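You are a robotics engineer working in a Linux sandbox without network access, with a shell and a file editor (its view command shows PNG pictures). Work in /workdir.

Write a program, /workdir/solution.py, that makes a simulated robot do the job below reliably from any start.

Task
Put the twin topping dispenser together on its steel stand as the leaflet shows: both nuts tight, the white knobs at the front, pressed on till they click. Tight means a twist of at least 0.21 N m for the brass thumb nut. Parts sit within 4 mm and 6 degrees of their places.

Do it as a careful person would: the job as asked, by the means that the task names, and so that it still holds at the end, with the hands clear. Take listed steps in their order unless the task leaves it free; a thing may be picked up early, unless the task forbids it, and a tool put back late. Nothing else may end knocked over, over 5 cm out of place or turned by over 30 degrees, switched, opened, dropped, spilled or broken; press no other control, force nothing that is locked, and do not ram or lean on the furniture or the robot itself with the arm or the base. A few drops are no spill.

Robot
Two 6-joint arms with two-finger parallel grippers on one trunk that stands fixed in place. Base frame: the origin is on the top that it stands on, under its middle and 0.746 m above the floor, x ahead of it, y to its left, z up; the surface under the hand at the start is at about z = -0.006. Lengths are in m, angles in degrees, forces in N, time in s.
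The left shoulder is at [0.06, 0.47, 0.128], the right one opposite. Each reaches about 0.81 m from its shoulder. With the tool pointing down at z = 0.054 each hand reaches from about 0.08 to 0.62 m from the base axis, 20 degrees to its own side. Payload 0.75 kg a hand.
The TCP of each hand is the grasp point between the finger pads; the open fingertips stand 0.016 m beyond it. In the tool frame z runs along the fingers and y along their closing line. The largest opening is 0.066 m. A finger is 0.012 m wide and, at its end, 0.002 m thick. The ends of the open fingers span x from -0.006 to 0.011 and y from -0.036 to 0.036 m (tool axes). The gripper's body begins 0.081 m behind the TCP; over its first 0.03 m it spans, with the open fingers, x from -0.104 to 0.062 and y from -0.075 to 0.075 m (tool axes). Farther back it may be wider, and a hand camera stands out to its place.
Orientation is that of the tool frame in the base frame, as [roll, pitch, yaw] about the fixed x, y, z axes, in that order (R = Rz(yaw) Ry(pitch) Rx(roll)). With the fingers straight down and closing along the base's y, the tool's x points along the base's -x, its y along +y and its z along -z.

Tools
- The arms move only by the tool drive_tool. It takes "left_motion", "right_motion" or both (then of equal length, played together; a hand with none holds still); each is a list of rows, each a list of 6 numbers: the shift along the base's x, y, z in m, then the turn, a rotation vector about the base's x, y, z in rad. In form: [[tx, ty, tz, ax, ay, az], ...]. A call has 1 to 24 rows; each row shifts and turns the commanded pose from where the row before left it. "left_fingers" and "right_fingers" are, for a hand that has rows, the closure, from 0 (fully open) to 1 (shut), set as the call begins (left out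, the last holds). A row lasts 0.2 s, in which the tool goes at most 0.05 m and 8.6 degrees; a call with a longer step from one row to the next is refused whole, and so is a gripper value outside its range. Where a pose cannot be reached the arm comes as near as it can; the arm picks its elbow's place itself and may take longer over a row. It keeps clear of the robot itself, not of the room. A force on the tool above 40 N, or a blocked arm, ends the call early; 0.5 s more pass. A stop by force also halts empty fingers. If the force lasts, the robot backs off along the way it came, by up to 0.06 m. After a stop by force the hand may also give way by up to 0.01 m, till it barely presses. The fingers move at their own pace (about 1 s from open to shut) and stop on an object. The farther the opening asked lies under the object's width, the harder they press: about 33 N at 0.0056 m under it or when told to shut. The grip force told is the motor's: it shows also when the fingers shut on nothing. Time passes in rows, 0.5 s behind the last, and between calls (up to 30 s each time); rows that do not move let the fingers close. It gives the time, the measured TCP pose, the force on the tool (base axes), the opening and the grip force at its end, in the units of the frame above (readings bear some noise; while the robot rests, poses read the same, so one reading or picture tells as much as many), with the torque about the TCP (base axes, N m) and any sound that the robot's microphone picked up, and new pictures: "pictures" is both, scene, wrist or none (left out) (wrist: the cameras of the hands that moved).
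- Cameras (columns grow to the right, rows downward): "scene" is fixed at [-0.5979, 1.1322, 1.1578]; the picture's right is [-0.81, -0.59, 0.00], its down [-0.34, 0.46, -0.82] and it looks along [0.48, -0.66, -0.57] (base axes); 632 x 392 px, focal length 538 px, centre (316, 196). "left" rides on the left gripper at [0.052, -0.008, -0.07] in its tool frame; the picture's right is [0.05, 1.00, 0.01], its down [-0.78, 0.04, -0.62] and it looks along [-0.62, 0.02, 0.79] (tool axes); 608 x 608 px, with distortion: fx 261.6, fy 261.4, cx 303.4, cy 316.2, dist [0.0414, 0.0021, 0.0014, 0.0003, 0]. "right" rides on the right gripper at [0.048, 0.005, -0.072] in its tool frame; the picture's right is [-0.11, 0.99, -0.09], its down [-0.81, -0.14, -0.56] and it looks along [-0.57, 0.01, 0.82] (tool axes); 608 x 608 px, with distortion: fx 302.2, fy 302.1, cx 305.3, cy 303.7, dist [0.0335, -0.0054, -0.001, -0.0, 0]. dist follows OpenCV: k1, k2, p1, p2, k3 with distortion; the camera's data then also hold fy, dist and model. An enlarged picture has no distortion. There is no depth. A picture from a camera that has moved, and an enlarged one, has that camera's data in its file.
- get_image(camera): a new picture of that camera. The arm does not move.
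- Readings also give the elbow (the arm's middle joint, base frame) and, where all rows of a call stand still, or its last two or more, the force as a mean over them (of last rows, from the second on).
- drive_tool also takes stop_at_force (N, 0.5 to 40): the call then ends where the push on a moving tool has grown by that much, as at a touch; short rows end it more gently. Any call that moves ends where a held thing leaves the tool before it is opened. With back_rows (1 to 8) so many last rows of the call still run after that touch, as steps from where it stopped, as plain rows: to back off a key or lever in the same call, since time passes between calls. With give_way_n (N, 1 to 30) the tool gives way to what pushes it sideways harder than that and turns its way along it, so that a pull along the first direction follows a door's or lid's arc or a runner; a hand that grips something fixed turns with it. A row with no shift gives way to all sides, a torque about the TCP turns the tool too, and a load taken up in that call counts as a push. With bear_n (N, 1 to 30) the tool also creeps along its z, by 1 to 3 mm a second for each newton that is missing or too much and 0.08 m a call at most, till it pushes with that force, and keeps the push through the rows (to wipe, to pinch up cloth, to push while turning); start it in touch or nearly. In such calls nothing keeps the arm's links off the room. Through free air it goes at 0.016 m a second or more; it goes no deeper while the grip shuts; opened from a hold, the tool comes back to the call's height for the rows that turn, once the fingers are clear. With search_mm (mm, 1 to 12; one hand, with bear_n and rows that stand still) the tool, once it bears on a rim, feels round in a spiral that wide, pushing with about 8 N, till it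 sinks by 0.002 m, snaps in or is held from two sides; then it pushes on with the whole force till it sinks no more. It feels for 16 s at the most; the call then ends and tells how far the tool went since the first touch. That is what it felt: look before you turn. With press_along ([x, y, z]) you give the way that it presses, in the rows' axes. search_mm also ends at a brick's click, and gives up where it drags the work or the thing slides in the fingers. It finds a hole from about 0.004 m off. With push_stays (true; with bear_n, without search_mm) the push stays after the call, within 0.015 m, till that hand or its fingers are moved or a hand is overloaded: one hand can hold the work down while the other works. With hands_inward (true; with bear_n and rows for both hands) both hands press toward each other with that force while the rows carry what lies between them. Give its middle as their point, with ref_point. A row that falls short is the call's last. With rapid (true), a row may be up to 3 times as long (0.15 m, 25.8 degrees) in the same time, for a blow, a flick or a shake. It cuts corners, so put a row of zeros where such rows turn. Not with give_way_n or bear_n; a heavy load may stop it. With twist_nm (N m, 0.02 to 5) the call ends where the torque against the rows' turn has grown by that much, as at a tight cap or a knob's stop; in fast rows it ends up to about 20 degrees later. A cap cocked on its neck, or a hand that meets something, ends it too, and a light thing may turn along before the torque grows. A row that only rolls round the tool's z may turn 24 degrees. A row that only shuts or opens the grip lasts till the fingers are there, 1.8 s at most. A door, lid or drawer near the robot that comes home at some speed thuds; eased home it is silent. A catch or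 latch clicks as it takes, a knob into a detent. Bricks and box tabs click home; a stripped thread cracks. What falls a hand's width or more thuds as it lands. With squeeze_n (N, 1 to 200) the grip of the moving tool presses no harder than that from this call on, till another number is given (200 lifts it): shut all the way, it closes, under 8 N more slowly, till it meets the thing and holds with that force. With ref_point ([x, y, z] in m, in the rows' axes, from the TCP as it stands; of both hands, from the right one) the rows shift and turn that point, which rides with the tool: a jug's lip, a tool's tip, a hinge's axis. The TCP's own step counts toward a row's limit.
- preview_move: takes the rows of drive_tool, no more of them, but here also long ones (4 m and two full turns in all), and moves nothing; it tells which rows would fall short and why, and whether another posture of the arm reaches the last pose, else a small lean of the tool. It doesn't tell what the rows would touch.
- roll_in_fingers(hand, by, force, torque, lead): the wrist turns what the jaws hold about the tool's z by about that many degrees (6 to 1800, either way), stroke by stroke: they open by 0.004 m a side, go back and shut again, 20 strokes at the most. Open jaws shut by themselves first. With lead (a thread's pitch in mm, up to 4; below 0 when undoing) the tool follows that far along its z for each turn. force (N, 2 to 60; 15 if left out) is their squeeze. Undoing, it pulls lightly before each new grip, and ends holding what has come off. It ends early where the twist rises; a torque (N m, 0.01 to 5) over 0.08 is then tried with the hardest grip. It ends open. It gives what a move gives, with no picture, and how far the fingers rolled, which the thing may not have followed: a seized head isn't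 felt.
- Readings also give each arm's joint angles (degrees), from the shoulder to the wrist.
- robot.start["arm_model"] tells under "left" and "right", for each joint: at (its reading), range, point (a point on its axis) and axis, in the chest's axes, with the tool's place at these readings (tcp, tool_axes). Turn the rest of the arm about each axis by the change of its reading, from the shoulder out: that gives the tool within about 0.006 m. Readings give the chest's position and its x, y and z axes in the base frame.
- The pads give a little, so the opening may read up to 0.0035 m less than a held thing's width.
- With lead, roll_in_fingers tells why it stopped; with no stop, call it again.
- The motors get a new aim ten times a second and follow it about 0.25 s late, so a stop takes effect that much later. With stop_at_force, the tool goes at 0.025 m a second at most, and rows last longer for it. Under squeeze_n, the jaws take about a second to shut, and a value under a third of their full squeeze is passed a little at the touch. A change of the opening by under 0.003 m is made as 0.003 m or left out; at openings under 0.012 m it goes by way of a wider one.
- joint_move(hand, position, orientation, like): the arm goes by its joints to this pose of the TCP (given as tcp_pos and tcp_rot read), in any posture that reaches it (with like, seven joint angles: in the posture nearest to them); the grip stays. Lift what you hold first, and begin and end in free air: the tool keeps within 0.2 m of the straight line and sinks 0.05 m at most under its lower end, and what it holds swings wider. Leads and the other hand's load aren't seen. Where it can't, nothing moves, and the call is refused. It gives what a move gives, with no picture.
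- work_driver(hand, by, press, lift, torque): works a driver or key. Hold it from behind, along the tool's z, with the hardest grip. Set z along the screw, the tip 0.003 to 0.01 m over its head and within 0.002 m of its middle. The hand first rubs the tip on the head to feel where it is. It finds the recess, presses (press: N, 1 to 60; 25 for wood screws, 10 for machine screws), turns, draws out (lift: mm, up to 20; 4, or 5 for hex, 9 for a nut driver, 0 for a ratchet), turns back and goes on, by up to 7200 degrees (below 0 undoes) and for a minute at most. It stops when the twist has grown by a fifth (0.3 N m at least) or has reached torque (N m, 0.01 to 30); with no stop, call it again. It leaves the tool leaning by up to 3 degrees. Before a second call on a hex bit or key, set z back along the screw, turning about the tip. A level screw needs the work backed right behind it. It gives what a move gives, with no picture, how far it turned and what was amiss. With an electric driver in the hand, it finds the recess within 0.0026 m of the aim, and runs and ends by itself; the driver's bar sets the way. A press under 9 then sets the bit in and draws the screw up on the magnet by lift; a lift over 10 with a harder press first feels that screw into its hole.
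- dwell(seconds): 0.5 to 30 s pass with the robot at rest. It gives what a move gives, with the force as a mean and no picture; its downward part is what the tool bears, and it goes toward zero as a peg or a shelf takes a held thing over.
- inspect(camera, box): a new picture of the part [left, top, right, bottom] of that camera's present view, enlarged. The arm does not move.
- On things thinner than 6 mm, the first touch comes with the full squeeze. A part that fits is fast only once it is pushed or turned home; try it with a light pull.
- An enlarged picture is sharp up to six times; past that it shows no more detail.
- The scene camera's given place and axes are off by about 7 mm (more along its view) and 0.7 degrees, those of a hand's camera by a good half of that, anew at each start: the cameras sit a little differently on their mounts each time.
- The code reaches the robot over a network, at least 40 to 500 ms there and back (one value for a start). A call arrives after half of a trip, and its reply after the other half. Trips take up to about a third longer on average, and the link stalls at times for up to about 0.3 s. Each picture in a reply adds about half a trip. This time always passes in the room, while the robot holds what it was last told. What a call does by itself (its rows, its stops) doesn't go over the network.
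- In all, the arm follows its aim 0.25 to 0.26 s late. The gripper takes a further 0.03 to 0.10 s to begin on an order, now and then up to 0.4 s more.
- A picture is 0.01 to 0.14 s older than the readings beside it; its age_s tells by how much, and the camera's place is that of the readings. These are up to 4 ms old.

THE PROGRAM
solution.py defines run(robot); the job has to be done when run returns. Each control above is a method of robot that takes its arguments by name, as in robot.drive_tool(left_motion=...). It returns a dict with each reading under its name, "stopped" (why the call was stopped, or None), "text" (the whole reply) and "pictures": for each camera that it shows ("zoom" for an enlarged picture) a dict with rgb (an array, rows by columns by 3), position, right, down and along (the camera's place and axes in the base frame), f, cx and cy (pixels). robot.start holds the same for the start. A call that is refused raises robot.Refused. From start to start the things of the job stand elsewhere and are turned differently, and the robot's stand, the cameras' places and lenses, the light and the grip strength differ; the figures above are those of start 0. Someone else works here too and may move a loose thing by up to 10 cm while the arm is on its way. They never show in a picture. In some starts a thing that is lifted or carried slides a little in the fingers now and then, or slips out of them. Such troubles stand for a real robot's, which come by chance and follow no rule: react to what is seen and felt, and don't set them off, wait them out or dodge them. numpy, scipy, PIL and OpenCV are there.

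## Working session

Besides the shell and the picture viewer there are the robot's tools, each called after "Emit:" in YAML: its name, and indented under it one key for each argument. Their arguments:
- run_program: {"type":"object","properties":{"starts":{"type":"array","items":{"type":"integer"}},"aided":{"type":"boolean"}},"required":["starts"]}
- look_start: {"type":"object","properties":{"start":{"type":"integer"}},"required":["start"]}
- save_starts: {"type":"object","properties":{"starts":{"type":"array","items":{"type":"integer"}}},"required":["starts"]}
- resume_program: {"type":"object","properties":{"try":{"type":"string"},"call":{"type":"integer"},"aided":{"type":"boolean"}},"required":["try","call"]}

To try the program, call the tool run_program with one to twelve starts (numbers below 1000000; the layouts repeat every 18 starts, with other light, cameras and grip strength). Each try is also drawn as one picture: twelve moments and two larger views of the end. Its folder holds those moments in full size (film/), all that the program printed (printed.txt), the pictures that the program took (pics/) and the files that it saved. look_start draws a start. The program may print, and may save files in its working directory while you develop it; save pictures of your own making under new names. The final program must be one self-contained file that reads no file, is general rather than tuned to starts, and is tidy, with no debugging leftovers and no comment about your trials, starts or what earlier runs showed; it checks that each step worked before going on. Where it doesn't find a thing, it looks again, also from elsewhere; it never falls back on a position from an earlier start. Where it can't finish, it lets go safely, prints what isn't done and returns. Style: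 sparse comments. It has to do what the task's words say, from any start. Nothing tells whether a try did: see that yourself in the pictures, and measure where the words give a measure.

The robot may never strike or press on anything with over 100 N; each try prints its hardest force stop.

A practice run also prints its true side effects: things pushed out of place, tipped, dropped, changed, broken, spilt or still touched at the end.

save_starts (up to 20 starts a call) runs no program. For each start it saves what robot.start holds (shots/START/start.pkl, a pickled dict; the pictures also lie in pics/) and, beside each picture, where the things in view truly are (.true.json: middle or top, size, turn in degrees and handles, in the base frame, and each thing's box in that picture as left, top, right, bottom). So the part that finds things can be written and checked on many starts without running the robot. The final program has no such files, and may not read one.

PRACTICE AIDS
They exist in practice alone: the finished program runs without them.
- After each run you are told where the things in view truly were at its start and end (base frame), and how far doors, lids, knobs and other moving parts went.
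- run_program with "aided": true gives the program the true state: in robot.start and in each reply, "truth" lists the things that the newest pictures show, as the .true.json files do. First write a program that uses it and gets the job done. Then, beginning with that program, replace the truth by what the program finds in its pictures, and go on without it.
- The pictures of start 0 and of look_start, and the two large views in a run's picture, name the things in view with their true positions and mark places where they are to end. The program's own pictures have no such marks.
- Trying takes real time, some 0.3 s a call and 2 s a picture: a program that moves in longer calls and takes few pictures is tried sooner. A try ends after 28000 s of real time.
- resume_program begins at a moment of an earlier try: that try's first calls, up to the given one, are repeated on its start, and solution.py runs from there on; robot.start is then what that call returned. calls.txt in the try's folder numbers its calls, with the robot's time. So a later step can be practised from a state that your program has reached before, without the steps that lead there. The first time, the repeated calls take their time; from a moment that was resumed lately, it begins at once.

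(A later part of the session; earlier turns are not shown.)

```bash
cd /workdir && cat src/60_motion.py
```

```text
# ---------------------------------------------------------------- moving the arms

OPENING = 0.066
FINGERTIP = 0.016
PARKED = (0.32, 0.44, 0.27, 10)
TRAVEL_FLOOR = 0.125
ROWS_PER_CALL = 24
STILL = [0.0] * 6
ROW_LIMIT = np.array([0.045, 7.5 * DEG])
FRICTION_LAG = np.array([0.11, 0.5, 0.3, 0.03, 0.06, 0.03]) * DEG
STIFFNESS = np.array([65, 400, 340, 117, 110, 16])
GRAVITY_LAG = np.array([0, -0.58, -0.24, 0, -0.33, 0]) * DEG


class Arm(Chain):
    """One arm's present state."""

    def __init__(self, side, start):
        super().__init__(side, start)
        self.held, self.grip, self.held_width = None, None, 0.0
        self.rising = np.zeros(6, bool)
        self.read(start)
        self.reset_aim()

    def read(self, reply):
        self.q = self.inverse(read_pose(reply, self.side))
        self.width = reply[self.side + "_gripper_width"]
        self.force = np.array(reply[self.side + "_force"])

    def kept_out(self, q, width):
        zone = KEEP_OUT, shift(*self.shoulder[:2])
        return any(gap_between(piece, zone, MM) < 0 for piece in hand_bodies(self.forward(q), width))

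    @property
    def tool(self):
        return self.actual(self.q)

    placed = tool

    def pose_in(self, view):
        return view.tools[self]

    def take(self, body, grip):
        body.hand_to(self)
        self.held, self.grip, self.held_width = body, grip, self.width

    def let_go(self):
        body, self.held = self.held, None
        body.hand_to(None)
        return body

    def posture(self, x, y, z, inward, pitch=0, roll=0):
        """Joint angles for a hand pose on this arm's own side, with angles in degrees."""
        lean = turn(y=-pitch * DEG) @ turn(x=-self.out * roll * DEG)
        return self.inverse(shift(x, self.out * y, z) @ turn(z=-self.out * inward * DEG) @ lean @ DOWN)

    def line(self, goal, start=None):
        """Joint angles along a straight way of the tool."""
        start = self.tool if start is None else start
        count = int(max(np.array(apart(start, goal)) / [0.025, 6 * DEG])) + 1
        return [self.readings(stepped(start, between(start, goal) * (k + 1) / count)) for k in range(count)]

    def paced(self, path, pace):
        """The path cut into steps of one row each, eased at both ends."""
        steps = []
        for a, b in zip([self.q] + list(path), path):
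            speeds = [self.jacobian(q, self.forward(q)[:3, 3]) @ (b - a) for q in np.linspace(a, b, 5)]
            count = int((norm(np.reshape(speeds, (5, 2, 3))) / ROW_LIMIT).max() / pace) + 1
            steps += list(np.linspace(a, b, count + 1)[1:])
        if len(steps) > 2:
            steps = [(self.q * 2 + steps[0]) / 3] + steps[:-1] + [(steps[-2] + 3 * steps[-1]) / 4, steps[-1]]
        return steps + steps[-1:]

    def rows(self, steps):
        """Rows that take the joints through these readings, aiming past each by what the joint lags behind."""
        rows, q, aims = [], self.q, self.inverse(self.aim)
        for step in steps:
            moving = np.abs(step - q) > 1e-6
            self.rising = np.where(moving, step > q, self.rising)
            aims = np.where(moving, step + self.lag, aims)
            row = between(self.aim, self.forward(aims))
            row /= max(1, (norm(row.reshape(2, 3)) / ROW_LIMIT).max() / 1.1)
            rows.append(row.round(7).tolist())
            q, self.aim = step, stepped(self.aim, row)
        return rows

    def rows_to(self, aims, count):
        row = between(self.aim, self.forward(aims)) / count
        self.aim = self.forward(aims)
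        return [row.tolist()] * count

    def give(self, point):
        """How far the joints must be aimed ahead for each newton with which a point is to push."""
        return (self.jacobian(self.q + self.offsets, point)[:3] / STIFFNESS).T

    def steering(self, point):
        """How the joints that run freely, the waist and the wrist, must turn to shift a point."""
        turns = np.zeros((6, 3))
        turns[[0, 3, 4]] = np.linalg.pinv(self.jacobian(self.q + self.offsets, point)[:3, [0, 3, 4]], 0.02)
        return turns

    def correction(self, goal, point, radius):
        """Turns of the shoulder and the wrist that bring a point of the tool frame, and the heading, to the goal's.

        Also tells how far each of them shifts that point, or one at this radius from it.
        """
        here = apply(self.tool, point)
        effect = self.jacobian(self.q + self.offsets, here)[[0, 1, 2, 5]] * np.outer([1, 1, 1, radius], [0, 1, 0, 1, 1, 1])
        miss = np.r_[apply(goal, point) - here, between(self.tool, goal)[5] * radius]
        change = np.linalg.solve(effect.T @ effect + 2e-5 * np.eye(6), effect.T @ miss)
        return change, change * norm(effect.T)

    @property
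    def lag(self):
        return np.where(self.rising, self.lags[1], self.lags[0])

    def learn(self, start, goal):
        """Corrects the lags by how far a move through free air fell short."""
        short = np.clip(goal - self.q, -DEG, DEG) * (np.abs(goal - start) > 1e-6)
        self.lags += short * np.where([~self.rising, self.rising], 0.7, [0.4, 0.3, 0.4, 0.6, 0.6, 0.6])

    def reset_aim(self):
        self.lags = GRAVITY_LAG + np.outer([-1, 1], FRICTION_LAG)
        self.aim = self.forward(self.q + self.lag)


def spiral(radius, turns):
    """Points in a plane, as complex numbers, that wind out to a radius and back."""
    share = np.linspace(0, 1, 6 * turns + 1)[1:]
    return radius * np.sin(np.pi * share) ** 0.7 * np.exp(2j * np.pi * turns * share)


def gap_between(first, second, enough):
    """About how far two (shape, pose) pairs are apart, if that is less than enough."""
    gap = enough
    for (shape, pose), (other, other_pose) in ((first, second), (second, first)):
        T = inv(other_pose) @ pose
        middle = apply(T, shape.middle)
        if norm(middle - np.clip(middle, other.low, other.high)) > shape.radius + enough:
            break
        points = apply(T, shape.sparse)
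        outside = norm(points - np.clip(points, other.low, other.high))
        if outside.min() < gap:
            near = outside < gap
            gap = min(gap, np.maximum(other.depth(points[near]), np.where(outside[near] > 0, outside[near], -1)).min())
    return gap


class Rig:
    """The robot and what it knows of the things around it."""

    def __init__(self, robot):
        self.robot, self.reply = robot, robot.start
        self.arms = [Arm(side, robot.start) for side in ("left", "right")]
        self.table, self.scale = 0.0, 1.0
        self.bodies, self.rests, self.setbacks = [], [], []
        self.fixtures = [(POLE, np.eye(4))] + [(FOOT, shift(*a.shoulder[:2])) for a in self.arms]

    def other(self, arm):
        return self.arms[arm is self.arms[0]]

    def call(self, tool, **arguments):
        self.reply = getattr(self.robot, tool)(**arguments)
        for arm in self.arms:
            arm.read(self.reply)
            if self.reply["stopped"]:
                arm.reset_aim()
        for arm in self.arms:
            if arm.held and (arm.width < 0.5 * arm.held_width - 2 * MM or "left the tool" in str(self.reply["stopped"])):
                raise Lost(arm.let_go(), "slipped out of the fingers")
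        return self.reply

    def play(self, rows, opening=None, **options):
        """Plays rows for each arm named. Tells why it was stopped, if it was."""
        count = max(map(len, rows.values()))
        for first in range(0, count, ROWS_PER_CALL):
            for arm, own in rows.items():
                options[arm.side + "_motion"] = (own + [STILL] * count)[first:min(count, first + ROWS_PER_CALL)]
                if opening is not None:
                    options[arm.side + "_fingers"] = float(np.clip(1 - opening / OPENING, 0, 1))
            if self.call("drive_tool", **options)["stopped"]:
                break
        return self.reply["stopped"]

    def drive(self, paths, pace=0.8, touching=False, **options):
        starts = {arm: arm.q for arm in paths}
        stopped = self.play({arm: arm.rows(arm.paced(path, pace)) for arm, path in paths.items()}, **options)
        if stopped and not touching:
            raise Failed(f"an arm was stopped on its way: {stopped}")
        for arm, path in paths.items():
            if f"{arm.side} hand out of reach" in self.reply["text"]:
                arm.reset_aim()
            elif not touching:
                arm.learn(starts[arm], path[-1])

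    def clearance(self, arm, q, width=None, skip=(), pieces=slice(4), enough=0.03, floor=0.0):
        """The least gap between an arm, with what it holds, and everything else."""
        moving = robot_bodies(arm, q, arm.width if width is None else width)[pieces]
        if arm.held and arm.held not in skip:
            moving.append((arm.held.shape, arm.actual(q) @ arm.held.pose))
        other = self.other(arm)
        standing = [(b.shape, b.placed) for b in self.bodies if b not in skip and b.holder is not arm] + self.fixtures
        if other not in skip:
            standing += robot_bodies(other, other.q, other.width)
        lowest = min(apply(pose, shape.corners)[:, 2].min() for shape, pose in moving if shape is not LINK)
        gap = min(enough, lowest - self.table - floor)
        for pair in itertools.product(moving, standing):
            if gap > 0:
                gap = gap_between(*pair, gap)
        return gap

    def route(self, arm, goal, caution=1.0):
        """A free path of joint angles to the goal: straight if it can be, else over or around things."""
        ends = [(arm.actual(q)[:3, 3], 0.7 * self.clearance(arm, q)) for q in (arm.q, goal)]

        def free(a, b):
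            for q in np.linspace(a, b, int(np.abs(b - a) @ [30, 30, 25, 12, 12, 7]) + 3)[1:]:
                point = arm.actual(q)[:3, 3]
                needed = caution * min([0.025] + [max(gap, 0) + 0.12 * norm(point - end) for end, gap in ends])
                floor = (caution == 1) * min([TRAVEL_FLOOR] + [max(1.2 * norm((point - end)[:2]) - 0.02, 0) for end, _ in ends])
                if self.clearance(arm, q, enough=needed + MM, floor=floor) < needed or arm.kept_out(q, arm.width - 0.012):
                    return False
            return True

        def raised(q, height, back):
            T = shift(z=height) @ shift(-back * np.cos(q[0]), -back * np.sin(q[0])) @ arm.forward(q)
            return np.clip(arm.inverse(T), JOINT_LOW, JOINT_HIGH)

        detours = ((0.04, 0), (0.09, 0), (0.16, 0), (0.24, 0.03), (0.03, 0.08), (0.1, 0.15))
        nodes = [arm.q, goal, arm.posture(*PARKED), arm.posture(0.3, 0.25, 0.33, 40, 25)]
        nodes += [raised(q, *detour) for q in (arm.q, goal) for detour in detours]
        lengths = norm((np.array(nodes)[:, None] - nodes) * [1, 1, 0.8, 0.3, 0.3, 0.15]) + 0.01
        checked = set()
        while True:
            before = dijkstra(lengths, indices=0, return_predecessors=True)[1]
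            if before[1] < 0 and caution > 0.3:
                return self.route(arm, goal, caution / 2)
            if before[1] < 0:
                raise Failed(f"the {arm.side} arm has no free way")
            way = [1]
            while way[0]:
                way.insert(0, before[way[0]])
            for leg in zip(way, way[1:]):
                if leg not in checked and not free(nodes[leg[0]], nodes[leg[1]]):
                    lengths[leg] = 0
                    break
                checked.add(leg)
            else:
                return [nodes[i] for i in way[1:]]

    def travel(self, arm, goal, **options):
        arm.reset_aim()
        for _ in range(2):
            self.drive({arm: self.route(arm, goal)}, 0.6 if arm.held else 0.8, **options)
            if apart(arm.tool, arm.actual(goal))[0] < 0.02:
                return
        raise Failed(f"the {arm.side} arm does not get where it should")

    def park(self, arm):
        if np.abs(arm.q - arm.posture(*PARKED)).max() > 5 * DEG:
            self.travel(arm, arm.posture(*PARKED))

    def view(self, arm):
        return View(self.robot.get_image(camera=arm.side)["pictures"][arm.side], arm, self.arms, self.reply)

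    def close_view(self, arm, lens, point, radius):
        """An enlarged picture of the space around a point. The lens is any full view of that arm's camera."""
        lens = lens.seen_from(arm.tool @ arm.mount)
        pixels = lens.project(point + radius * np.r_[lens.pose[:3, :2].T, -lens.pose[:3, :2].T])
        half = np.clip(np.ptp(pixels, axis=0).max() / 2, 45, 300)
        middle = np.clip(pixels.mean(0), half, lens.size - half)
        box = [int(edge) for edge in np.r_[middle - half, middle + half]]
        return View(self.robot.inspect(camera=arm.side, box=box)["pictures"]["zoom"], arm, self.arms, self.reply)

    def move(self, arm, goal, pace=0.4, **options):
        return self.drive({arm: arm.line(goal)}, pace, **options)

    def settle(self, arm, goal, tolerance, tries=3):
        """Corrects the whole arm till the hand lies within the tolerance of the goal."""
        points = [(0, 0, FINGERTIP), (0, 0, -0.06)]
        for _ in range(tries):
            if norm(apply(goal, points) - apply(arm.tool, points)).max() > tolerance:
                self.move(arm, goal, 0.2)

    def trim(self, arm, goal, point, radius, across=0.45 * MM, upward=np.inf):
        """Brings a point of the tool frame to the goal's within these tolerances.

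        The joints stick and slip, so each is left alone once it is right.
        """
        for left in range(4, -1, -1):
            change, shifts = arm.correction(goal, point, radius)
            off = np.abs(shifts) > np.where(np.arange(6) == 1, upward, across)
            if not off.any() or not left:
                log("trim", 4 - left, shifts[3:], between(goal, arm.tool))
                return
            self.drive({arm: [arm.q + 0.85 * change * off]}, 0.1)

    def reach(self, arm, goal, upward=1.5 * MM):
        self.settle(arm, goal, 3.5 * MM, 2)
        self.trim(arm, goal, (0, 0, 0.01), 0.02, 0.8 * MM, upward)
        if apart(arm.tool, goal)[0] > 6 * MM:
            raise Failed(f"the {arm.side} hand does not get where it should")

    def dip(self, arm, goal, point, radius):
        """Lowers a point of the tool frame to the goal's, gently and without the elbow, which sticks."""
        self.drive({arm: [arm.q + arm.correction(goal, point, radius)[0]]}, 0.06, touching=True)

    def wiggle(self, arm, point, radius):
        """Leads a point round in a level spiral, out and back, by the wrist alone."""
        effect = arm.jacobian(arm.q + arm.offsets, point)[[0, 1, 5], 3:]
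        shifts = np.outer(spiral(radius, 3), [1, 1j, 0]).real
        steps = shifts @ effect @ np.linalg.inv(effect.T @ effect + 1e-3 * np.eye(3))
        self.drive({arm: list(arm.q + np.c_[0 * steps, steps])}, touching=True)

    def work_along(self, arm, point, frame, push):
        """Pushes a point lightly along the x axis of a frame while leading it round that axis."""
        steering, axes = arm.steering(point), frame[:3, :3]
        aims = np.where(steering.any(1), arm.q + arm.lags.mean(0), arm.inverse(arm.aim))
        aims += arm.give(point) @ axes[:, 0] * push
        shifts = np.outer(spiral(3 * MM, 2), [0, 1, 1j]).real - apply(inv(frame), point) * [0, 1, 1]
        self.play({arm: [arm.rows_to(aims + steering @ axes @ step, 1)[0] for step in shifts]})

    def spin(self, arm, angle, step, opening, **options):
        """Sets the fingers, then rolls the hand about its axis."""
        count = int(abs(angle) / step) + 1
        row = np.r_[0, 0, 0, arm.aim[:3, 2] * angle / count].tolist()
        arm.aim = arm.aim @ turn(z=angle)
        return self.play({arm: [STILL] * 3 + [row] * count}, opening, **options)

    def set_fingers(self, arm, opening, **options):
        rows = 2 + int(abs(opening - arm.width) / 0.012)
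        self.drive({arm: [arm.q] * rows}, opening=opening, **options)
```

```bash
cd /workdir && cat src/65_plan.py
```

```text
# ---------------------------------------------------------------- choosing grips and viewpoints

# where the pads meet a part, the angle of the closing line to its y, its width there, how far
# from the fingertips it lies, and how much less that grip is liked
HOLDS = {"dish": [((0, y, 15), 90, 56, 8, abs(y) / 15) for y in (0, -28, 28, -55, 55)]
         + [((x, y, 14), 90, 3, 8, 4 + abs(y) / 15) for x in (-26.5, 26.5) for y in (0, -45, 45)]
         + [((0, y, 14), 0, 3, 8, 8) for y in (-83.5, 83.5)],
         "bridge": [((0, 0, 4), 90, 56, 9, 0)],
         "nut": [((0, 0, 10), across, 30, 7, 0) for across in range(0, 180, 20)],
         "chute": [((0, 0, 38), 90, 46, 10, 0), ((0, 0, 40), 0, 56, 12, 0.5)],
         "wheel": [((-1, 0, 19), 0, 24.3, 9, 0), ((0, 0, 15), 90, 36, 7.5, 14)],
         "hopper": [((x, 0, 106), 0, 56, 12, abs(x) / 80) for x in (0, -24, 24)]
         + [((x, 0, 116), 90, 3, 10, 7) for x in (-46.5, 46.5)],
         "knob": [((-1, 0, 0), 0, 34.4, 8, 0)],
         "lid": [((0, 0, 21.5), 0, 12, 6.5, 0), ((0, 0, 21.5), 90, 37, 6.5, 0.3)]}
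HALF_TURN = [np.eye(4), turn(z=np.pi)]


class Grip:
    """A pose of the tool in a part's frame."""

    def __init__(self, shape, pose, width, cost):
        self.pose, self.width, self.cost = pose, width, cost
        points = apply(inv(pose), shape.points)
        self.depth = FINGERTIP - points[np.abs(points[:, 0]) < 0.025, 2].min()

    def opening(self, play):
        return min(self.width + play, OPENING)

    def backed(self, gap):
        """The pose drawn back till the fingertips are this far from the part."""
        return self.pose @ shift(z=-self.depth - gap)


@functools.lru_cache(maxsize=None)
def grips_of(kind, scale):
    shape, grips = shape_of(kind, scale), []
    for (point, across, width, depth, cost), flip, lean in itertools.product(HOLDS[kind], (0, 180), range(-70, 71, 10)):
        pose = (shift(*np.multiply(point, MM * scale)) @ turn(z=(across + flip) * DEG) @ turn(y=-lean * DEG) @ DOWN
                @ shift(0 if kind == "nut" else -2 * MM, 0, depth * scale * MM - FINGERTIP))
        hand = hand_bodies(pose, (width * scale + 4) * MM)
        if all(gap_between(piece, (shape, np.eye(4)), MM) > 0.8 * MM for piece in hand):
            grips.append(Grip(shape, pose, width * MM * scale, cost + (lean / 60) ** 2))
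    return grips


def same_poses(kind):
    """The turns of a part that make no difference in its seat."""
    if kind in ("wheel", "knob"):
        return [turn(x=angle * DEG) for angle in range(0, 360, 15)]
    return [turn(z=angle * DEG) for angle in range(0, 360, 20)] if kind == "nut" else HALF_TURN


def lazy_shortest(lengths, extra):
    """The shortest way from node 0 to node 1 and its length. What a leg costs extra is asked only when it matters."""
    asked = set()
    while True:
        total, before = dijkstra(lengths, indices=0, return_predecessors=True)
        if total[1] == np.inf:
            return [], np.inf
        way = [1]
        while way[0]:
            way.insert(0, before[way[0]])
        fresh = [leg for leg in zip(way, way[1:]) if leg not in asked]
        if not fresh:
            return way, total[1]
        for leg in fresh:
            asked.add(leg)
            lengths[leg] += extra(*leg)
            if lengths[leg] == np.inf:
                break


def free_spots(rig, body, count=12):
    """Places on the table with room for a body, spread apart."""
    grid = level_grid(rig.table + 0.008, 0.02, (0.08, 0.52), (-0.48, 0.49)).reshape(-1, 3)
    room = np.full(len(grid), 0.07)
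    for shape, pose in rig.fixtures + rig.rests + [(b.shape, b.placed) for b in rig.bodies if b is not body]:
        corners = apply(pose, shape.corners)
        sides = ConvexHull(corners[:, :2]).equations
        room = np.minimum(room, (grid[:, :2] @ sides[:, :2].T + sides[:, 2]).max(1) - norm(body.shape.high[:2]))
    chosen = []
    while len(chosen) < count and room.max() > 0.005:
        chosen.append(grid[np.argmax(room - 0.01 * norm(grid - [0.27, 0, 0]))])
        room[norm(grid - chosen[-1]) < 0.11] = 0
    return [spot[:2] for spot in chosen]


def interim_poses(rig, body):
    """Where a body can be put down to be taken anew."""
    height = rig.table - body.shape.low[2]
    return [shift(*spot, height) @ turn(z=angle * DEG) for spot in free_spots(rig, body) for angle in range(0, 360, 30)]


def lifted(tool):
    """Tool poses drawn up from the table and a little back."""
    raised = tool.copy()
    raised[..., :3, 3] += 0.04 * unit(UP - tool[..., :3, 2])
    return raised


def crowding(rig, arm, body, tools, width):
    """How tight the room is for a hand that works on a body in these poses; infinite if there is none."""
    skip, cost = (body, rig.other(arm)), 0
    for q in map(arm.readings, tools):
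        fingers = rig.clearance(arm, q, width, skip, pieces=slice(2), enough=3 * MM)
        rest = rig.clearance(arm, q, width, skip, pieces=slice(2, 4), enough=20 * MM)
        if fingers < 0.8 * MM or rest < 5 * MM or arm.kept_out(q, width):
            return np.inf
        cost = max(cost, 2 - fingers / (3 * MM) - rest / (20 * MM))
    return cost


Transfer = collections.namedtuple("Transfer", "arm grip pose")


def transfers(rig, body, seats, approach):
    """The cheapest chain of transfers that brings a body to one of the seats, and its cost."""
    grips = grips_of(body.kind, rig.scale)
    hands = list(itertools.product(rig.arms, grips))
    poses = np.array([body.placed] * 2 + seats + interim_poses(rig, body))
    count, seated = len(poses), slice(2, 2 + len(seats))
    tools = poses[:, None, None] @ [(g.pose, g.pose, g.backed(0.03)) for g in grips]
    tools = np.moveaxis(tools, 2, 0)
    tools[1] = lifted(tools[0])
    tools[1, seated] = approach @ tools[0, seated]
    costs = np.concatenate([arm.strain(tools).max(0) + [1 + g.cost / 2 for g in grips] for arm in rig.arms], 1)
    for failed in rig.setbacks:
        costs += np.tile(3 * np.exp(-np.sum(((tools[0] - failed) / [0.6, 0.6, 0.6, 0.025]) ** 2, (2, 3))), 2)
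    if body.kind == "nut":
        costs[seated, [g.pose[2, 2] > -0.999 for _, g in hands]] = np.inf
    if body.kind == "knob":
        levers = np.array([norm(apply(inv(seats[0]), arm.shoulder)[1:]) for arm, _ in hands])
        costs[seated] += 80 * np.maximum(levers - 0.47, 0) + [4 * (1 - g.pose[0, 2]) ** 2 for _, g in hands]
    # nodes: the body's pose, the end, the other poses, then each arm with each grip
    lengths = np.zeros((count + len(hands),) * 2)
    lengths[:count, count:] = np.where(costs < np.inf, costs, 0)
    lengths[count:, 2:count] = lengths[2:count, count:].T
    lengths[seated] = np.arange(len(lengths)) == 1

    @functools.lru_cache(maxsize=None)
    def extra(pose, hand):
        if pose == 1:
            return 0
        arm, grip = hands[hand - count]
        width = grip.opening(7 * MM if 0 < pose < seated.stop else 12 * MM)
        return crowding(rig, arm, body, poses[pose] @ [grip.pose, grip.backed(0.02)], width)

    way, cost = lazy_shortest(csr_matrix(lengths), lambda *leg: extra(*sorted(leg)))
    return [Transfer(*hands[hand - count], poses[pose]) for hand, pose in zip(way[1:-1:2], way[2::2])], cost


def resting_pose(rig, arm):
    """Where an arm can lay aside what it holds."""
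    poses = np.array(interim_poses(rig, arm.held))
    tools = poses[:, None] @ [arm.grip.pose, arm.grip.backed(0.03)]
    costs = np.maximum(arm.strain(tools), arm.strain(lifted(tools))).max(1)
    for i in np.argsort(costs):
        if costs[i] < np.inf and crowding(rig, arm, arm.held, tools[i], arm.grip.opening(7 * MM)) < np.inf:
            return poses[i]
    raise Failed(f"there is no room to put a {arm.held.kind} down")


def steadying_grip(rig, arm, body, pushed):
    """The grip on a body that leaves the other arm room, both where it is and at the joint angles it pushes toward."""
    other, options = rig.other(arm), []
    for grip in grips_of(body.kind, rig.scale):
        tools = body.placed @ [grip.pose, grip.backed(0.03)]
        cost = arm.strain(tools).max() + grip.cost / 2 + 15 * (tools[0] - body.placed)[0, 3]
        if cost < np.inf:
            own = robot_bodies(arm, arm.readings(tools[0]), OPENING)
            now, ahead = (min(gap_between(a, b, 0.04) for a in own for b in robot_bodies(other, q, other.width))
                          for q in (other.q, pushed))
            if now > 0.015:
                options.append((cost - 40 * ahead + crowding(rig, arm, body, tools, OPENING), grip))
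    cost, grip = min(options, key=lambda option: option[0], default=(np.inf, None))
    return grip if cost < np.inf else None


def aimed(arm, eye, point):
    """The tool's pose that puts its camera at the eye, with the point in view clear of the fingers."""
    frames = []
    for sight, up in ((unit(point - eye), [0, 0, 1]), (unit(np.array([-0.2, 0, 1])), [-1, 0, 0])):
        side = unit(np.cross(up, sight))
        frames.append(np.c_[side, np.cross(sight, side), sight])
    tool = shift(*eye)
    tool[:3, :3] = frames[0] @ frames[1].T
    return tool @ shift(*-arm.mount[:3, 3])


def sights(rig, arm, point, distance, rises):
    """The directions from which an arm can look at a point of the table, each with its joint angles."""
    for bearing, rise in itertools.product(range(0, 360, 30), rises):
        sight = direction(bearing * DEG, rise * DEG)
        tool = aimed(arm, point + distance * sight, point)
        if arm.strain(tool) < np.inf and rig.clearance(arm, arm.readings(tool), skip=[rig.other(arm)]) >= 0.03:
            yield sight, arm.readings(tool)


def viewpoints(rig, arm, bodies, spots, radius, count=2):
    """Joint angles from which an arm's camera sees most of these bodies around the spots, from differing sides."""
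    middle, other, options = np.mean(spots, 0), rig.other(arm), []
    blockers = [(b.shape, b.placed) for b in rig.bodies] + robot_bodies(other, other.q, other.width)
    groups = []
    for body, spot in itertools.product(bodies, spots):
        points = apply(body.placed, body.shape.points)
        points = points[norm(points - spot) < radius]
        groups += [points[::len(points) // 70 + 1]] * bool(len(points))
    for bearing, rise in itertools.product(np.arange(30, 200, 15) * DEG * arm.out, np.array([12, 25, 40, 55]) * DEG):
        sight = direction(bearing, rise)
        for distance in (0.22, 0.27, 0.33):
            tool = aimed(arm, middle + distance * sight, middle)
            if arm.strain(tool) < np.inf and tool[2, 3] > 0.16 and rig.clearance(arm, arm.readings(tool), enough=0.04) > 0.035:
                seen = [np.mean(~hidden(middle + distance * sight, points, blockers)) + 0.02 for points in groups]
                options.append((np.exp(np.mean(np.log(seen))) / np.sqrt(distance), sight, arm.readings(tool)))
                break
    chosen = []
    while options and len(chosen) < count:
        chosen.append(max(options, key=lambda o: o[0] * np.prod([norm(np.cross(o[1], c[1])) for c in chosen])))
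    return [q for _, _, q in chosen[::-1]]
```

```bash
cd /workdir && cat src/70_job.py
```

```text
# ---------------------------------------------------------------- the job

# hand poses of the first look round: x, y to the arm's own side, z, then inward turn, pitch and roll in degrees
SURVEY = [(0.31, 0.48, 0.22, -10, -25, 10), (0.39, 0.44, 0.2, 40, 5, 0), (0.32, 0.41, 0.28, 90, -25, -10),
          (0.23, 0.38, 0.28, 130, -25, -5), (0.4, 0.18, 0.28, 140, -20, -15), (0.34, 0.11, 0.2, 75, 25, 0),
          (0.33, 0.29, 0.28, 50, -15, -20), (0.25, 0.15, 0.2, 30, 0, 10), (0.39, 0.14, 0.28, -50, -20, 15),
          (0.17, 0.21, 0.28, -10, -15, 5), (0.19, 0.2, 0.28, 20, -20, 10)]
SEARCHED = [(0.15, 0.25), (0.45, 0.35), (0.2, 0), (0.5, 0), (0.15, -0.25), (0.4, -0.35)]
# what each part sits on, its place in that one's frame and how deep it goes in, in mm
SEATS = {"dish": ("stand", (0, 0, 12.6), 4.2),
         "bridge": ("stand", (0, 0, POST_TOP), STUD_TOP - POST_TOP),
         "nut": ("stand", (0, POST_Y, POST_TOP + 8), 12),
         "chute": ("bridge", (0, WINDOW_Y, -16), 24),
         "wheel": ("chute", (0, 0, 52.5), 22),
         "hopper": ("chute", (0, 0, 44), 10),
         "knob": ("wheel", (-44, 0, 0), 15),
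         "lid": ("hopper", (0, 0, 117), 8)}
IN_HAND = np.repeat([3 * MM, 3 * DEG], 3)
SEATED = np.array([0.4 * MM, 0.4 * MM, 0.2 * MM, 0.1 * DEG, 0.1 * DEG, 0.4 * DEG])
STANDING = np.array([MM, MM, 0.05 * MM, 0.01 * DEG, 0.01 * DEG, 0.5 * DEG])
THREAD = 8.5 * MM
STROKE = 158 * DEG
TIGHT = 0.35
FULL_SQUEEZE = 200
# how far the waist may be aimed ahead for a lasting push; a harder one is cut short by the robot
STEADY_LEAD = 6.5 * DEG


class Job(Rig):
    def __init__(self, robot):
        super().__init__(robot)
        self.lenses, self.built, self.last_seen = {}, {}, {}

    def survey(self):
        for arm in sorted(self.arms, key=lambda a: -abs(a.tool[1, 3])):
            self.park(arm)
        views = []
        for pose in SURVEY:
            self.drive({arm: [arm.posture(*pose)] for arm in self.arms}, opening=OPENING)
            views += [self.view(arm) for arm in self.arms]
        self.lenses = {view.arm: view for view in views}
        self.table, agreeing = calibrate(views, self.arms)
        colours = top_colours(views, self.table)
        self.scale = rough_scale(self.table, colours, views)
        for kind, count in COUNTS.items():
            self.bodies += find(kind, count, self.scale, self.table, colours, views, self.bodies, self.fixtures)
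            if kind == "bridge":
                self.refine_scale(views)
                self.bodies += find_leaflet(self.table, colours, views)
        self.built["stand", 0] = self.bodies[0]
        self.rests = [(Shape([box(*b.shape.high / MM + 18)]), b.pose) for b in self.bodies if b.kind in ("bridge", "knob")]
        log(self.scale, self.table, agreeing, [(b.kind, round(b.agreement, 2)) for b in self.bodies])

    def refine_scale(self, views):
        for _ in range(4):
            self.scale = round(self.scale * growth(self.bodies, views, self.bodies), 4)
            for body in self.bodies:
                body.shape = shape_of(body.kind, self.scale)
                fit({body: LYING}, best_views(body, views, self.bodies, 9), self.bodies, 1.5 * MM, 0.5 * MM)

    def look_around(self, point):
        """Views of the table around a point, from several sides."""
        views = []
        for arm in sorted(self.arms, key=lambda a: norm(a.shoulder - point)):
            options = list(sights(self, arm, point, 0.36, (45, 60, 75)))
            chosen = []
            for _ in range(min(len(options), 4 - len(views))):
                chosen.append(max(options, key=lambda o: o[0][2] * np.prod([norm(o[0] - c[0]) for c in chosen])))
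                self.park(self.other(arm))
                self.travel(arm, chosen[-1][1], opening=OPENING)
                views.append(self.view(arm))
        return views

    def search(self, kind):
        """Looks for a missing part where it was last, then all over the table."""
        last = self.last_seen.get(kind, (0.3, 0))
        for place in [last] + sorted(SEARCHED, key=lambda place: norm(np.subtract(place, last))):
            views = self.look_around(np.r_[place, self.table])
            found = views and find(kind, 1, self.scale, self.table, top_colours(views, self.table), views, self.bodies, self.fixtures)
            log("search", len(views), [(b.pose[:3, 3], b.agreement) for b in found])
            show("search", views, found)
            if found:
                self.bodies += found
                return
        raise Failed(f"a {kind} is nowhere to be seen")

    def faces_as_thought(self, knob):
        """Looks at one end of a loose knob and corrects which way round it is taken to lie."""
        point, axis = knob.pose[:3, 3], knob.pose[:3, 0]
        blockers = self.fixtures + [(b.shape, b.placed) for b in self.bodies if b is not knob]
        options = [(abs(sight @ axis) - norm(arm.shoulder - point) / 2, arm, q) for arm in self.arms for distance in (0.25, 0.34)
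                   for sight, q in sights(self, arm, point, distance, (35, 45, 55, 65))
                   if not hidden(point + distance * sight, point[None], blockers)[0]]
        if not options:
            return True
        _, arm, q = max(options, key=lambda option: option[0])
        self.park(self.other(arm))
        self.travel(arm, q, opening=OPENING)
        view = self.close_view(arm, self.lenses[arm], point, 0.07)
        self.confirm(knob, view)
        if bored_end(knob, view) > 0:
            return True
        knob.pose = knob.pose @ turn(z=np.pi)
        return False

    def confirm(self, body, view):
        before = body.pose
        fit({body: LYING}, [view], self.bodies)
        log("look", between(before, body.pose), agreement(body, [view], self.bodies))
        show("look", [view], [body])
        if agreement(body, [view], self.bodies) < min(0.4, 0.75 * body.agreement):
            raise Lost(body, "has been moved")

    def loose(self, kind):
        return [b for b in self.bodies if b.kind == kind and b not in self.built.values()]

    def support(self, kind, side):
        below = SEATS[kind][0]
        return self.built[below, 0 if below in ("stand", "bridge") else side]

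    def seat(self, kind, side):
        place = np.array(SEATS[kind][1]) * [1, side, 1]
        return self.support(kind, side).placed @ shift(*place * MM * self.scale)

    def way_out(self, kind):
        """The direction in which a part leaves its seat."""
        return -self.built["stand", 0].pose[:3, 0] if kind == "knob" else UP

    def plan(self, body, side):
        seats = [self.seat(body.kind, side) @ T for T in same_poses(body.kind)]
        return transfers(self, body, seats, shift(*self.way_out(body.kind) * (SEATS[body.kind][2] * MM * self.scale + 0.022)))

    def close_on(self, body, arm, grip):
        """Goes in on a body from just before it and grips it."""
        self.move(arm, body.placed @ grip.backed(0.006), opening=grip.opening(12 * MM))
        self.reach(arm, body.placed @ grip.backed(0.006), 3 * MM)
        self.move(arm, shift(z=MM) @ body.placed @ grip.pose, 0.2)
        self.reach(arm, body.placed @ grip.pose)
        self.set_fingers(arm, 0, squeeze_n=FULL_SQUEEZE)
        log("width", arm.width, grip.width, between(body.placed @ grip.pose, arm.tool))
        if abs(arm.width - grip.width) > 4 * MM:
            self.back_off(arm, grip, 12 * MM)
            return False
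        return True

    def back_off(self, arm, grip, play=7 * MM):
        self.set_fingers(arm, grip.opening(play))
        self.move(arm, arm.tool @ shift(z=-grip.depth - 0.025))

    def look_at_held(self, arm):
        body, view = arm.held, self.view(arm)
        before = body.placed
        fit({body: IN_HAND / 2}, [view], self.bodies, 3 * MM, 0.4 * MM)
        log("held", between(before, body.placed), agreement(body, [view], self.bodies))
        show("held", [view], [body])
        if arm.width < 4 * MM and agreement(body, [view], self.bodies) < 0.2:
            raise Lost(arm.let_go(), "is not in the fingers")

    def pick(self, body, arm, grip):
        self.park(self.other(arm))
        self.travel(arm, arm.readings(body.pose @ grip.backed(0.03)), opening=OPENING)
        self.confirm(body, self.view(arm))
        self.setbacks.append(body.pose @ grip.pose)
        if not self.close_on(body, arm, grip):
            raise Lost(body, "was not gripped")
        self.setbacks.pop()
        arm.take(body, grip)
        self.move(arm, lifted(arm.tool), 0.3)
        self.look_at_held(arm)

    def put_down(self, arm, pose):
        body = arm.held
        self.travel(arm, arm.readings(lifted(pose @ arm.grip.pose)))
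        self.look_at_held(arm)
        self.move(arm, shift(z=8 * MM) @ pose @ inv(body.pose), 0.2)
        self.move(arm, shift(z=-MM) @ pose @ inv(body.pose), 0.08, touching=True)
        arm.let_go()
        body.pose = shift(*(body.pose - pose)[:2, 3]) @ pose
        self.back_off(arm, arm.grip)

    def free_hands(self):
        """Draws both hands back from the work and lays aside what they hold."""
        for arm in sorted(self.arms, key=lambda a: bool(a.held)):
            close = self.clearance(arm, arm.q) < 0.01
            if close and not arm.held:
                self.set_fingers(arm, arm.width + 0.01)
                self.move(arm, arm.tool @ shift(z=-0.045), 0.2, touching=True)
            if close and arm.held:
                away = self.way_out(arm.held.kind) if arm.tool[2, 3] > 0.1 else UP
                self.move(arm, shift(*0.04 * away) @ arm.tool, 0.1, touching=True)
            if arm.held:
                self.park(self.other(arm))
                self.put_down(arm, resting_pose(self, arm))

    def built_spreads(self):
        return {b: SEATED if b.holder else STANDING for b in self.built.values()}

    def measure(self, arm, support, spots, radius, stations):
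        """Finds how the thing in an arm's hand stands to the dispenser, with the other arm looking on."""
        body, watcher, views = arm.held, self.other(arm), []
        for q in stations:
            if np.abs(q - watcher.q).max() > 3 * DEG:
                self.travel(watcher, q, opening=OPENING)
            views += [self.close_view(watcher, self.lenses[watcher], spot, radius) for spot in spots]
        views.append(self.view(arm))
        before = body.placed, support.placed
        fit({body: IN_HAND}, views, self.bodies, 4 * MM, MM)
        fit({**self.built_spreads(), body: IN_HAND}, views, self.bodies, 1.5 * MM, 0.25 * MM, steady=False)
        log("measure", between(before[0], body.placed), between(before[1], support.placed), [round(agreement(b, [v], self.bodies), 2) for b in (body, support) for v in views])
        show("measure", views, [body, support])

    def lower_in(self, body, side, arm, pose):
        """Lines a part up over its seat and lets it down; a nut only as far as the thread."""
        kind, support = body.kind, self.support(body.kind, side)
        short = THREAD * self.scale * (kind == "nut")
        entry = SEATS[kind][2] * MM * self.scale - short
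        seat = inv(support.placed) @ shift(z=short) @ pose
        self.travel(arm, arm.readings(shift(z=short + entry + 0.022) @ pose @ inv(body.pose)))
        self.move(arm, shift(z=short + entry + 0.012) @ pose @ inv(body.pose))
        ends = {"dish": (-0.07, 0.07), "bridge": (-0.11, 0.11)}.get(kind, (0,))
        spots = apply(support.placed @ seat, [(0, y, 0) for y in ends]) + UP * entry
        stations = viewpoints(self, self.other(arm), [body, support], spots, 0.065)
        corners = np.array(rectangle(*np.minimum(body.shape.high[:2], [0.025, 0.125]), 0))
        radius, reached = norm(corners[0, :2]), entry - 1.5 * MM
        for attempt in range(12):
            self.measure(arm, support, spots, 0.05 if kind == "nut" else 0.07, stations[-1:] if attempt % 4 else stations)
            heights = (apply(body.placed, corners) - apply(support.placed @ seat, corners))[:, 2]
            log("at", between(support.placed @ seat, body.placed), heights.min() / MM, heights.max() / MM)
            if heights.mean() < (1.8 if short else 1.2) * MM and heights.max() < 2.6 * MM:
                return
            goal = support.placed @ seat @ inv(body.pose)
            if heights.max() < reached:
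                reached, height = heights.max() - MM, max(heights.mean() - 10 * MM, -1.5 * MM)
                self.move(arm, shift(z=height) @ goal, 0.06, touching=True)
                self.wiggle(arm, body.placed[:3, 3], 0.8 * MM)
                continue
            reached = entry - 1.5 * MM
            if attempt:
                self.move(arm, shift(z=entry + 10 * MM - heights.min()) @ arm.tool, 0.15, touching=True)
            for z in (6.5, 3.5):
                self.move(arm, shift(z=entry + z * MM) @ goal, 0.1)
            self.trim(arm, shift(z=entry + 3 * MM) @ goal, body.pose[:3, 3], radius)
            self.dip(arm, shift(z=entry - 5 * MM) @ goal, body.pose[:3, 3], radius)
            if not short:
                self.wiggle(arm, body.placed[:3, 3], 1.6 * MM)
        raise Failed(f"a {kind} does not go into its seat")

    def centre_on_stud(self, arm, side):
        goal = shift(*self.seat("nut", side)[:3, 3] + UP * (FINGERTIP + 5.5 * MM)) @ turn(z=heading(arm.tool @ DOWN)) @ DOWN
        self.reach(arm, goal, 2 * MM)

    def screw_on(self, nut, side, arm):
        """Runs a nut down its stud, stroke by stroke, till it has twice withstood the full twist."""
        width, opening, resisted, withstood = arm.width, arm.width + 0.016, None, 0
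        arm.let_go()
        self.set_fingers(arm, opening)
        for stroke in range(24):
            self.centre_on_stud(arm, side)
            firm = bool(resisted)
            if firm:
                resisted = self.spin(arm, 75 * DEG, 3 * DEG, 0, twist_nm=TIGHT, squeeze_n=FULL_SQUEEZE)
            else:
                resisted = self.spin(arm, STROKE - arm.q[5], 15 * DEG, 0, twist_nm=0.12, squeeze_n=11)
            log("stroke", stroke, bool(firm), between(self.seat("nut", side), arm.tool)[:3], arm.q[5] / DEG, arm.width)
            if arm.width < width / 2:
                raise Lost(nut, "fell off its stud")
            withstood = withstood + 1 if firm and "torque" in str(resisted) else 0
            if withstood == 2:
                nut.pose = self.seat("nut", side)
                return
            self.spin(arm, -(60 * DEG if resisted else STROKE) - arm.q[5], 22 * DEG, opening)
        raise Failed("a nut does not get tight")

    def slide_on(self, knob, side, arm, pose):
        """Lines a knob up with its shaft and works it on, with a light hand, up to its catch."""
        wheel, entry = self.support("knob", side), SEATS["knob"][2] * MM * self.scale
        seat = inv(wheel.placed) @ pose
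        self.travel(arm, arm.readings(pose @ shift(-entry - 0.022) @ inv(knob.pose)))
        self.move(arm, pose @ shift(-entry - 0.01) @ inv(knob.pose))
        spots = [apply(wheel.placed, (wheel.shape.low[0], 0, 0))]
        stations = viewpoints(self, self.other(arm), [knob, wheel], spots, 0.04)
        for _ in range(3):
            self.measure(arm, wheel, spots, 0.06, stations)
            home = wheel.placed @ seat
            self.settle(arm, home @ shift(-entry - 4 * MM) @ inv(knob.pose), 1.5 * MM)
            for gap in (entry + MM, entry - 4 * MM):
                point = knob.placed[:3, 3]
                self.drive({arm: [arm.q + arm.steering(point) @ (apply(home, (-gap, 0, 0)) - point)]}, 0.06, touching=True)
            for push in (1.5, 1.5, 2, 2, 3, 3):
                self.work_along(arm, knob.placed[:3, 3], home, push)
                log("slide", push, apply(inv(home), knob.placed[:3, 3]))
                if apply(inv(home), knob.placed[:3, 3])[0] > -1.5 * MM:
                    self.work_along(arm, knob.placed[:3, 3], home, 2)
                    break
            self.measure(arm, wheel, spots, 0.06, stations[-1:])
            log("on", apply(inv(wheel.holder.placed), knob.placed[:3, 3]) / self.scale)
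            if apply(inv(wheel.holder.placed), knob.placed[:3, 3])[0] > (SEATS["knob"][1][0] - 2.5) * MM * self.scale:
                return
            self.move(arm, home @ shift(-entry - 0.01) @ inv(knob.pose), 0.1, touching=True)
        raise Failed("a knob does not go onto its shaft")

    def press_home(self, knob, side, arm):
        """Presses a knob, ever harder, till it clicks, while the other hand holds the dispenser down by its hopper."""
        helper, hopper = self.other(arm), self.built["hopper", side]
        inward = -self.way_out("knob")
        give = arm.give(knob.placed[:3, 3]) @ inward
        grip = steadying_grip(self, helper, hopper, arm.q + 28 * give)
        if grip:
            self.travel(helper, helper.readings(hopper.placed @ grip.backed(0.03)), opening=OPENING)
        steadied = bool(grip) and self.close_on(hopper, helper, grip)
        hold = steadied * helper.give(helper.tool[:3, 3]) @ (-0.8 * UP - 0.1 * inward)
        aims = {a: a.inverse(a.aim) for a in self.arms}
        aims[arm][0] = arm.q[0]
        steady = STEADY_LEAD / abs(give[0])
        for push in (12, 16, 19, 22, 25, 28, 32, 35):
            self.play({arm: arm.rows_to(aims[arm] + min(push, steady) * give, 5) + [STILL],
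                       helper: helper.rows_to(aims[helper] + push * hold, 3)})
            clicked = self.heard_click()
            if not clicked and push > steady:
                self.play({arm: arm.rows_to(aims[arm] + push * give, 1) + [STILL] * 3}, rapid=True)
                clicked = self.heard_click()
            log("push", push, steady, list(arm.force), apply(inv(hopper.holder.placed), knob.placed[:3, 3]), clicked)
            if clicked:
                break
        if not self.reply["stopped"]:
            self.play({a: a.rows_to(aims[a], 6) for a in self.arms})
        if steadied:
            self.back_off(helper, grip, 12 * MM)
        if not clicked:
            self.move(arm, shift(*-0.04 * inward) @ arm.tool, 0.1, touching=True)
            raise Failed("a knob does not click")

    def heard_click(self):
        return any(word in str(self.reply.get("heard")) for word in ("snap", "click"))

    def check(self, kind, side, arm):
        """Looks whether a part sits in its seat; if not, it counts as loose again."""
        body, watcher = self.built[kind, side], self.other(arm)
        views = [self.close_view(watcher, self.lenses[watcher], body.placed[:3, 3], max(0.07, body.shape.radius)), self.view(arm)]
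        fit({**self.built_spreads(), body: IN_HAND}, views, self.bodies, 2 * MM, 0.25 * MM, steady=False)
        miss = between(np.eye(4), inv(self.seat(kind, side)) @ body.placed)
        log("seated", miss, agreement(body, views, self.bodies))
        show("seated", views, [body, body.holder])
        if norm(miss[:3]) > 3.5 * MM or miss[2] > 2 * MM or norm(miss[4 if kind in ("wheel", "knob") else 3:]) > 4.5 * DEG:
            self.built.pop((kind, side)).hand_to(None)
            raise Failed(f"a {kind} does not sit right")

    def open_sides(self, kind):
        return [side for side in ((0,) if COUNTS[kind] == 1 else (1, -1)) if (kind, side) not in self.built]

    def choose(self, kind):
        """The part of a kind to be moved next, the side that it is for, and the transfers that take it there."""
        bodies, sides = self.loose(kind), self.open_sides(kind)
        plans = {pair: self.plan(*pair) for pair in itertools.product(bodies, sides)}
        pairs = min((list(zip(bodies, order)) for order in itertools.permutations(sides)),
                    key=lambda pairs: sum(min(plans[pair][1], 1000) for pair in pairs))
        pair = min(pairs, key=lambda pair: plans[pair][1])
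        return *pair, plans[pair][0]

    def stranded(self):
        """The first loose part that no hand could bring to its seat when its turn comes."""
        ahead = copy.copy(self)
        ahead.built, ahead.bodies = dict(self.built), list(self.bodies)
        for kind in SEATS:
            while ahead.open_sides(kind):
                body, side, chain = ahead.choose(kind)
                if not chain:
                    return body
                ahead.bodies[ahead.bodies.index(body)] = ahead.built[kind, side] = Body(kind, body.shape, ahead.seat(kind, side))

    def way_to_the_open(self, body, crowded):
        places = [pose for pose in interim_poses(self, body) if pose[0, 3] < 0.42 and apart(pose, crowded.pose)[0] > 0.15]
        return transfers(self, body, places, shift(z=0.04))[0] if places else []

    def make_room(self, body):
        """Moves a part that is hard to get at into the open, or else one that is in its way."""
        others = sorted((b for kind in SEATS for b in self.loose(kind)), key=lambda b: apart(b.pose, body.pose)[0] - b.shape.high[2])
        for mover in [body] + [b for b in others if b is not body][:3]:
            for arm, grip, pose in self.way_to_the_open(mover, body):
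                log("== room", body.kind, mover.kind, arm.side, pose[:3, 3])
                self.pick(mover, arm, grip)
                return self.put_down(arm, pose)
        raise Failed(f"no hand can get at a {body.kind}")

    def install(self, kind):
        """Puts a part of this kind in its seat, or else one transfer nearer to it."""
        body, side, chain = self.choose(kind)
        if not chain:
            raise Failed(f"no hand can bring a {kind} to its seat")
        (arm, grip, pose), *later = chain
        log("==", kind, side, arm.side, len(later), "lean", np.arccos(-grip.pose[2, 2]) / DEG, grip.width, (arm.readings(pose @ grip.pose) / DEG).round().tolist())
        if kind == "knob" and not self.faces_as_thought(body):
            return
        self.pick(body, arm, grip)
        if later:
            return self.put_down(arm, pose)
        if kind == "knob":
            self.slide_on(body, side, arm, pose)
            self.press_home(body, side, arm)
        else:
            self.lower_in(body, side, arm, pose)
        if kind == "nut":
            self.screw_on(body, side, arm)
        else:
            arm.let_go()
        self.back_off(arm, grip)
        body.pose = min((body.pose @ T for T in same_poses(kind) if kind != "wheel"),
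                        key=lambda T: apart(T, self.seat(kind, side))[1], default=body.pose)
        body.hand_to(self.support(kind, side))
        self.built[kind, side] = body
        self.check(kind, side, arm)

    def prepare(self):
        """Sees to it that the hands are empty and that every part is known and within reach."""
        self.free_hands()
        for kind in SEATS:
            while len(self.loose(kind)) < len(self.open_sides(kind)):
                checkpoint()
                self.search(kind)
        for _ in range(4):
            if not (body := self.stranded()):
                break
            self.make_room(body)

    def assemble(self):
        tries, prepared = collections.Counter(), False
        while kinds := [kind for kind in SEATS if self.open_sides(kind)]:
            checkpoint()
            tries[kinds[0]] += 1
            if tries[kinds[0]] > 3 + 3 * COUNTS[kinds[0]]:
                raise Failed(f"too many tries with a {kinds[0]}")
            try:
                if not prepared:
                    self.prepare()
                self.install(kinds[0])
                prepared = True
            except Failed as trouble:
                log("FAILED", trouble)
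                prepared = False
                if isinstance(trouble, Lost):
                    self.bodies.remove(trouble.body)
                    self.last_seen[trouble.body.kind] = trouble.body.pose[:2, 3]
        for arm in self.arms:
            self.park(arm)


def run(robot):
    job = Job(robot)
    job.survey()
    job.assemble()
```

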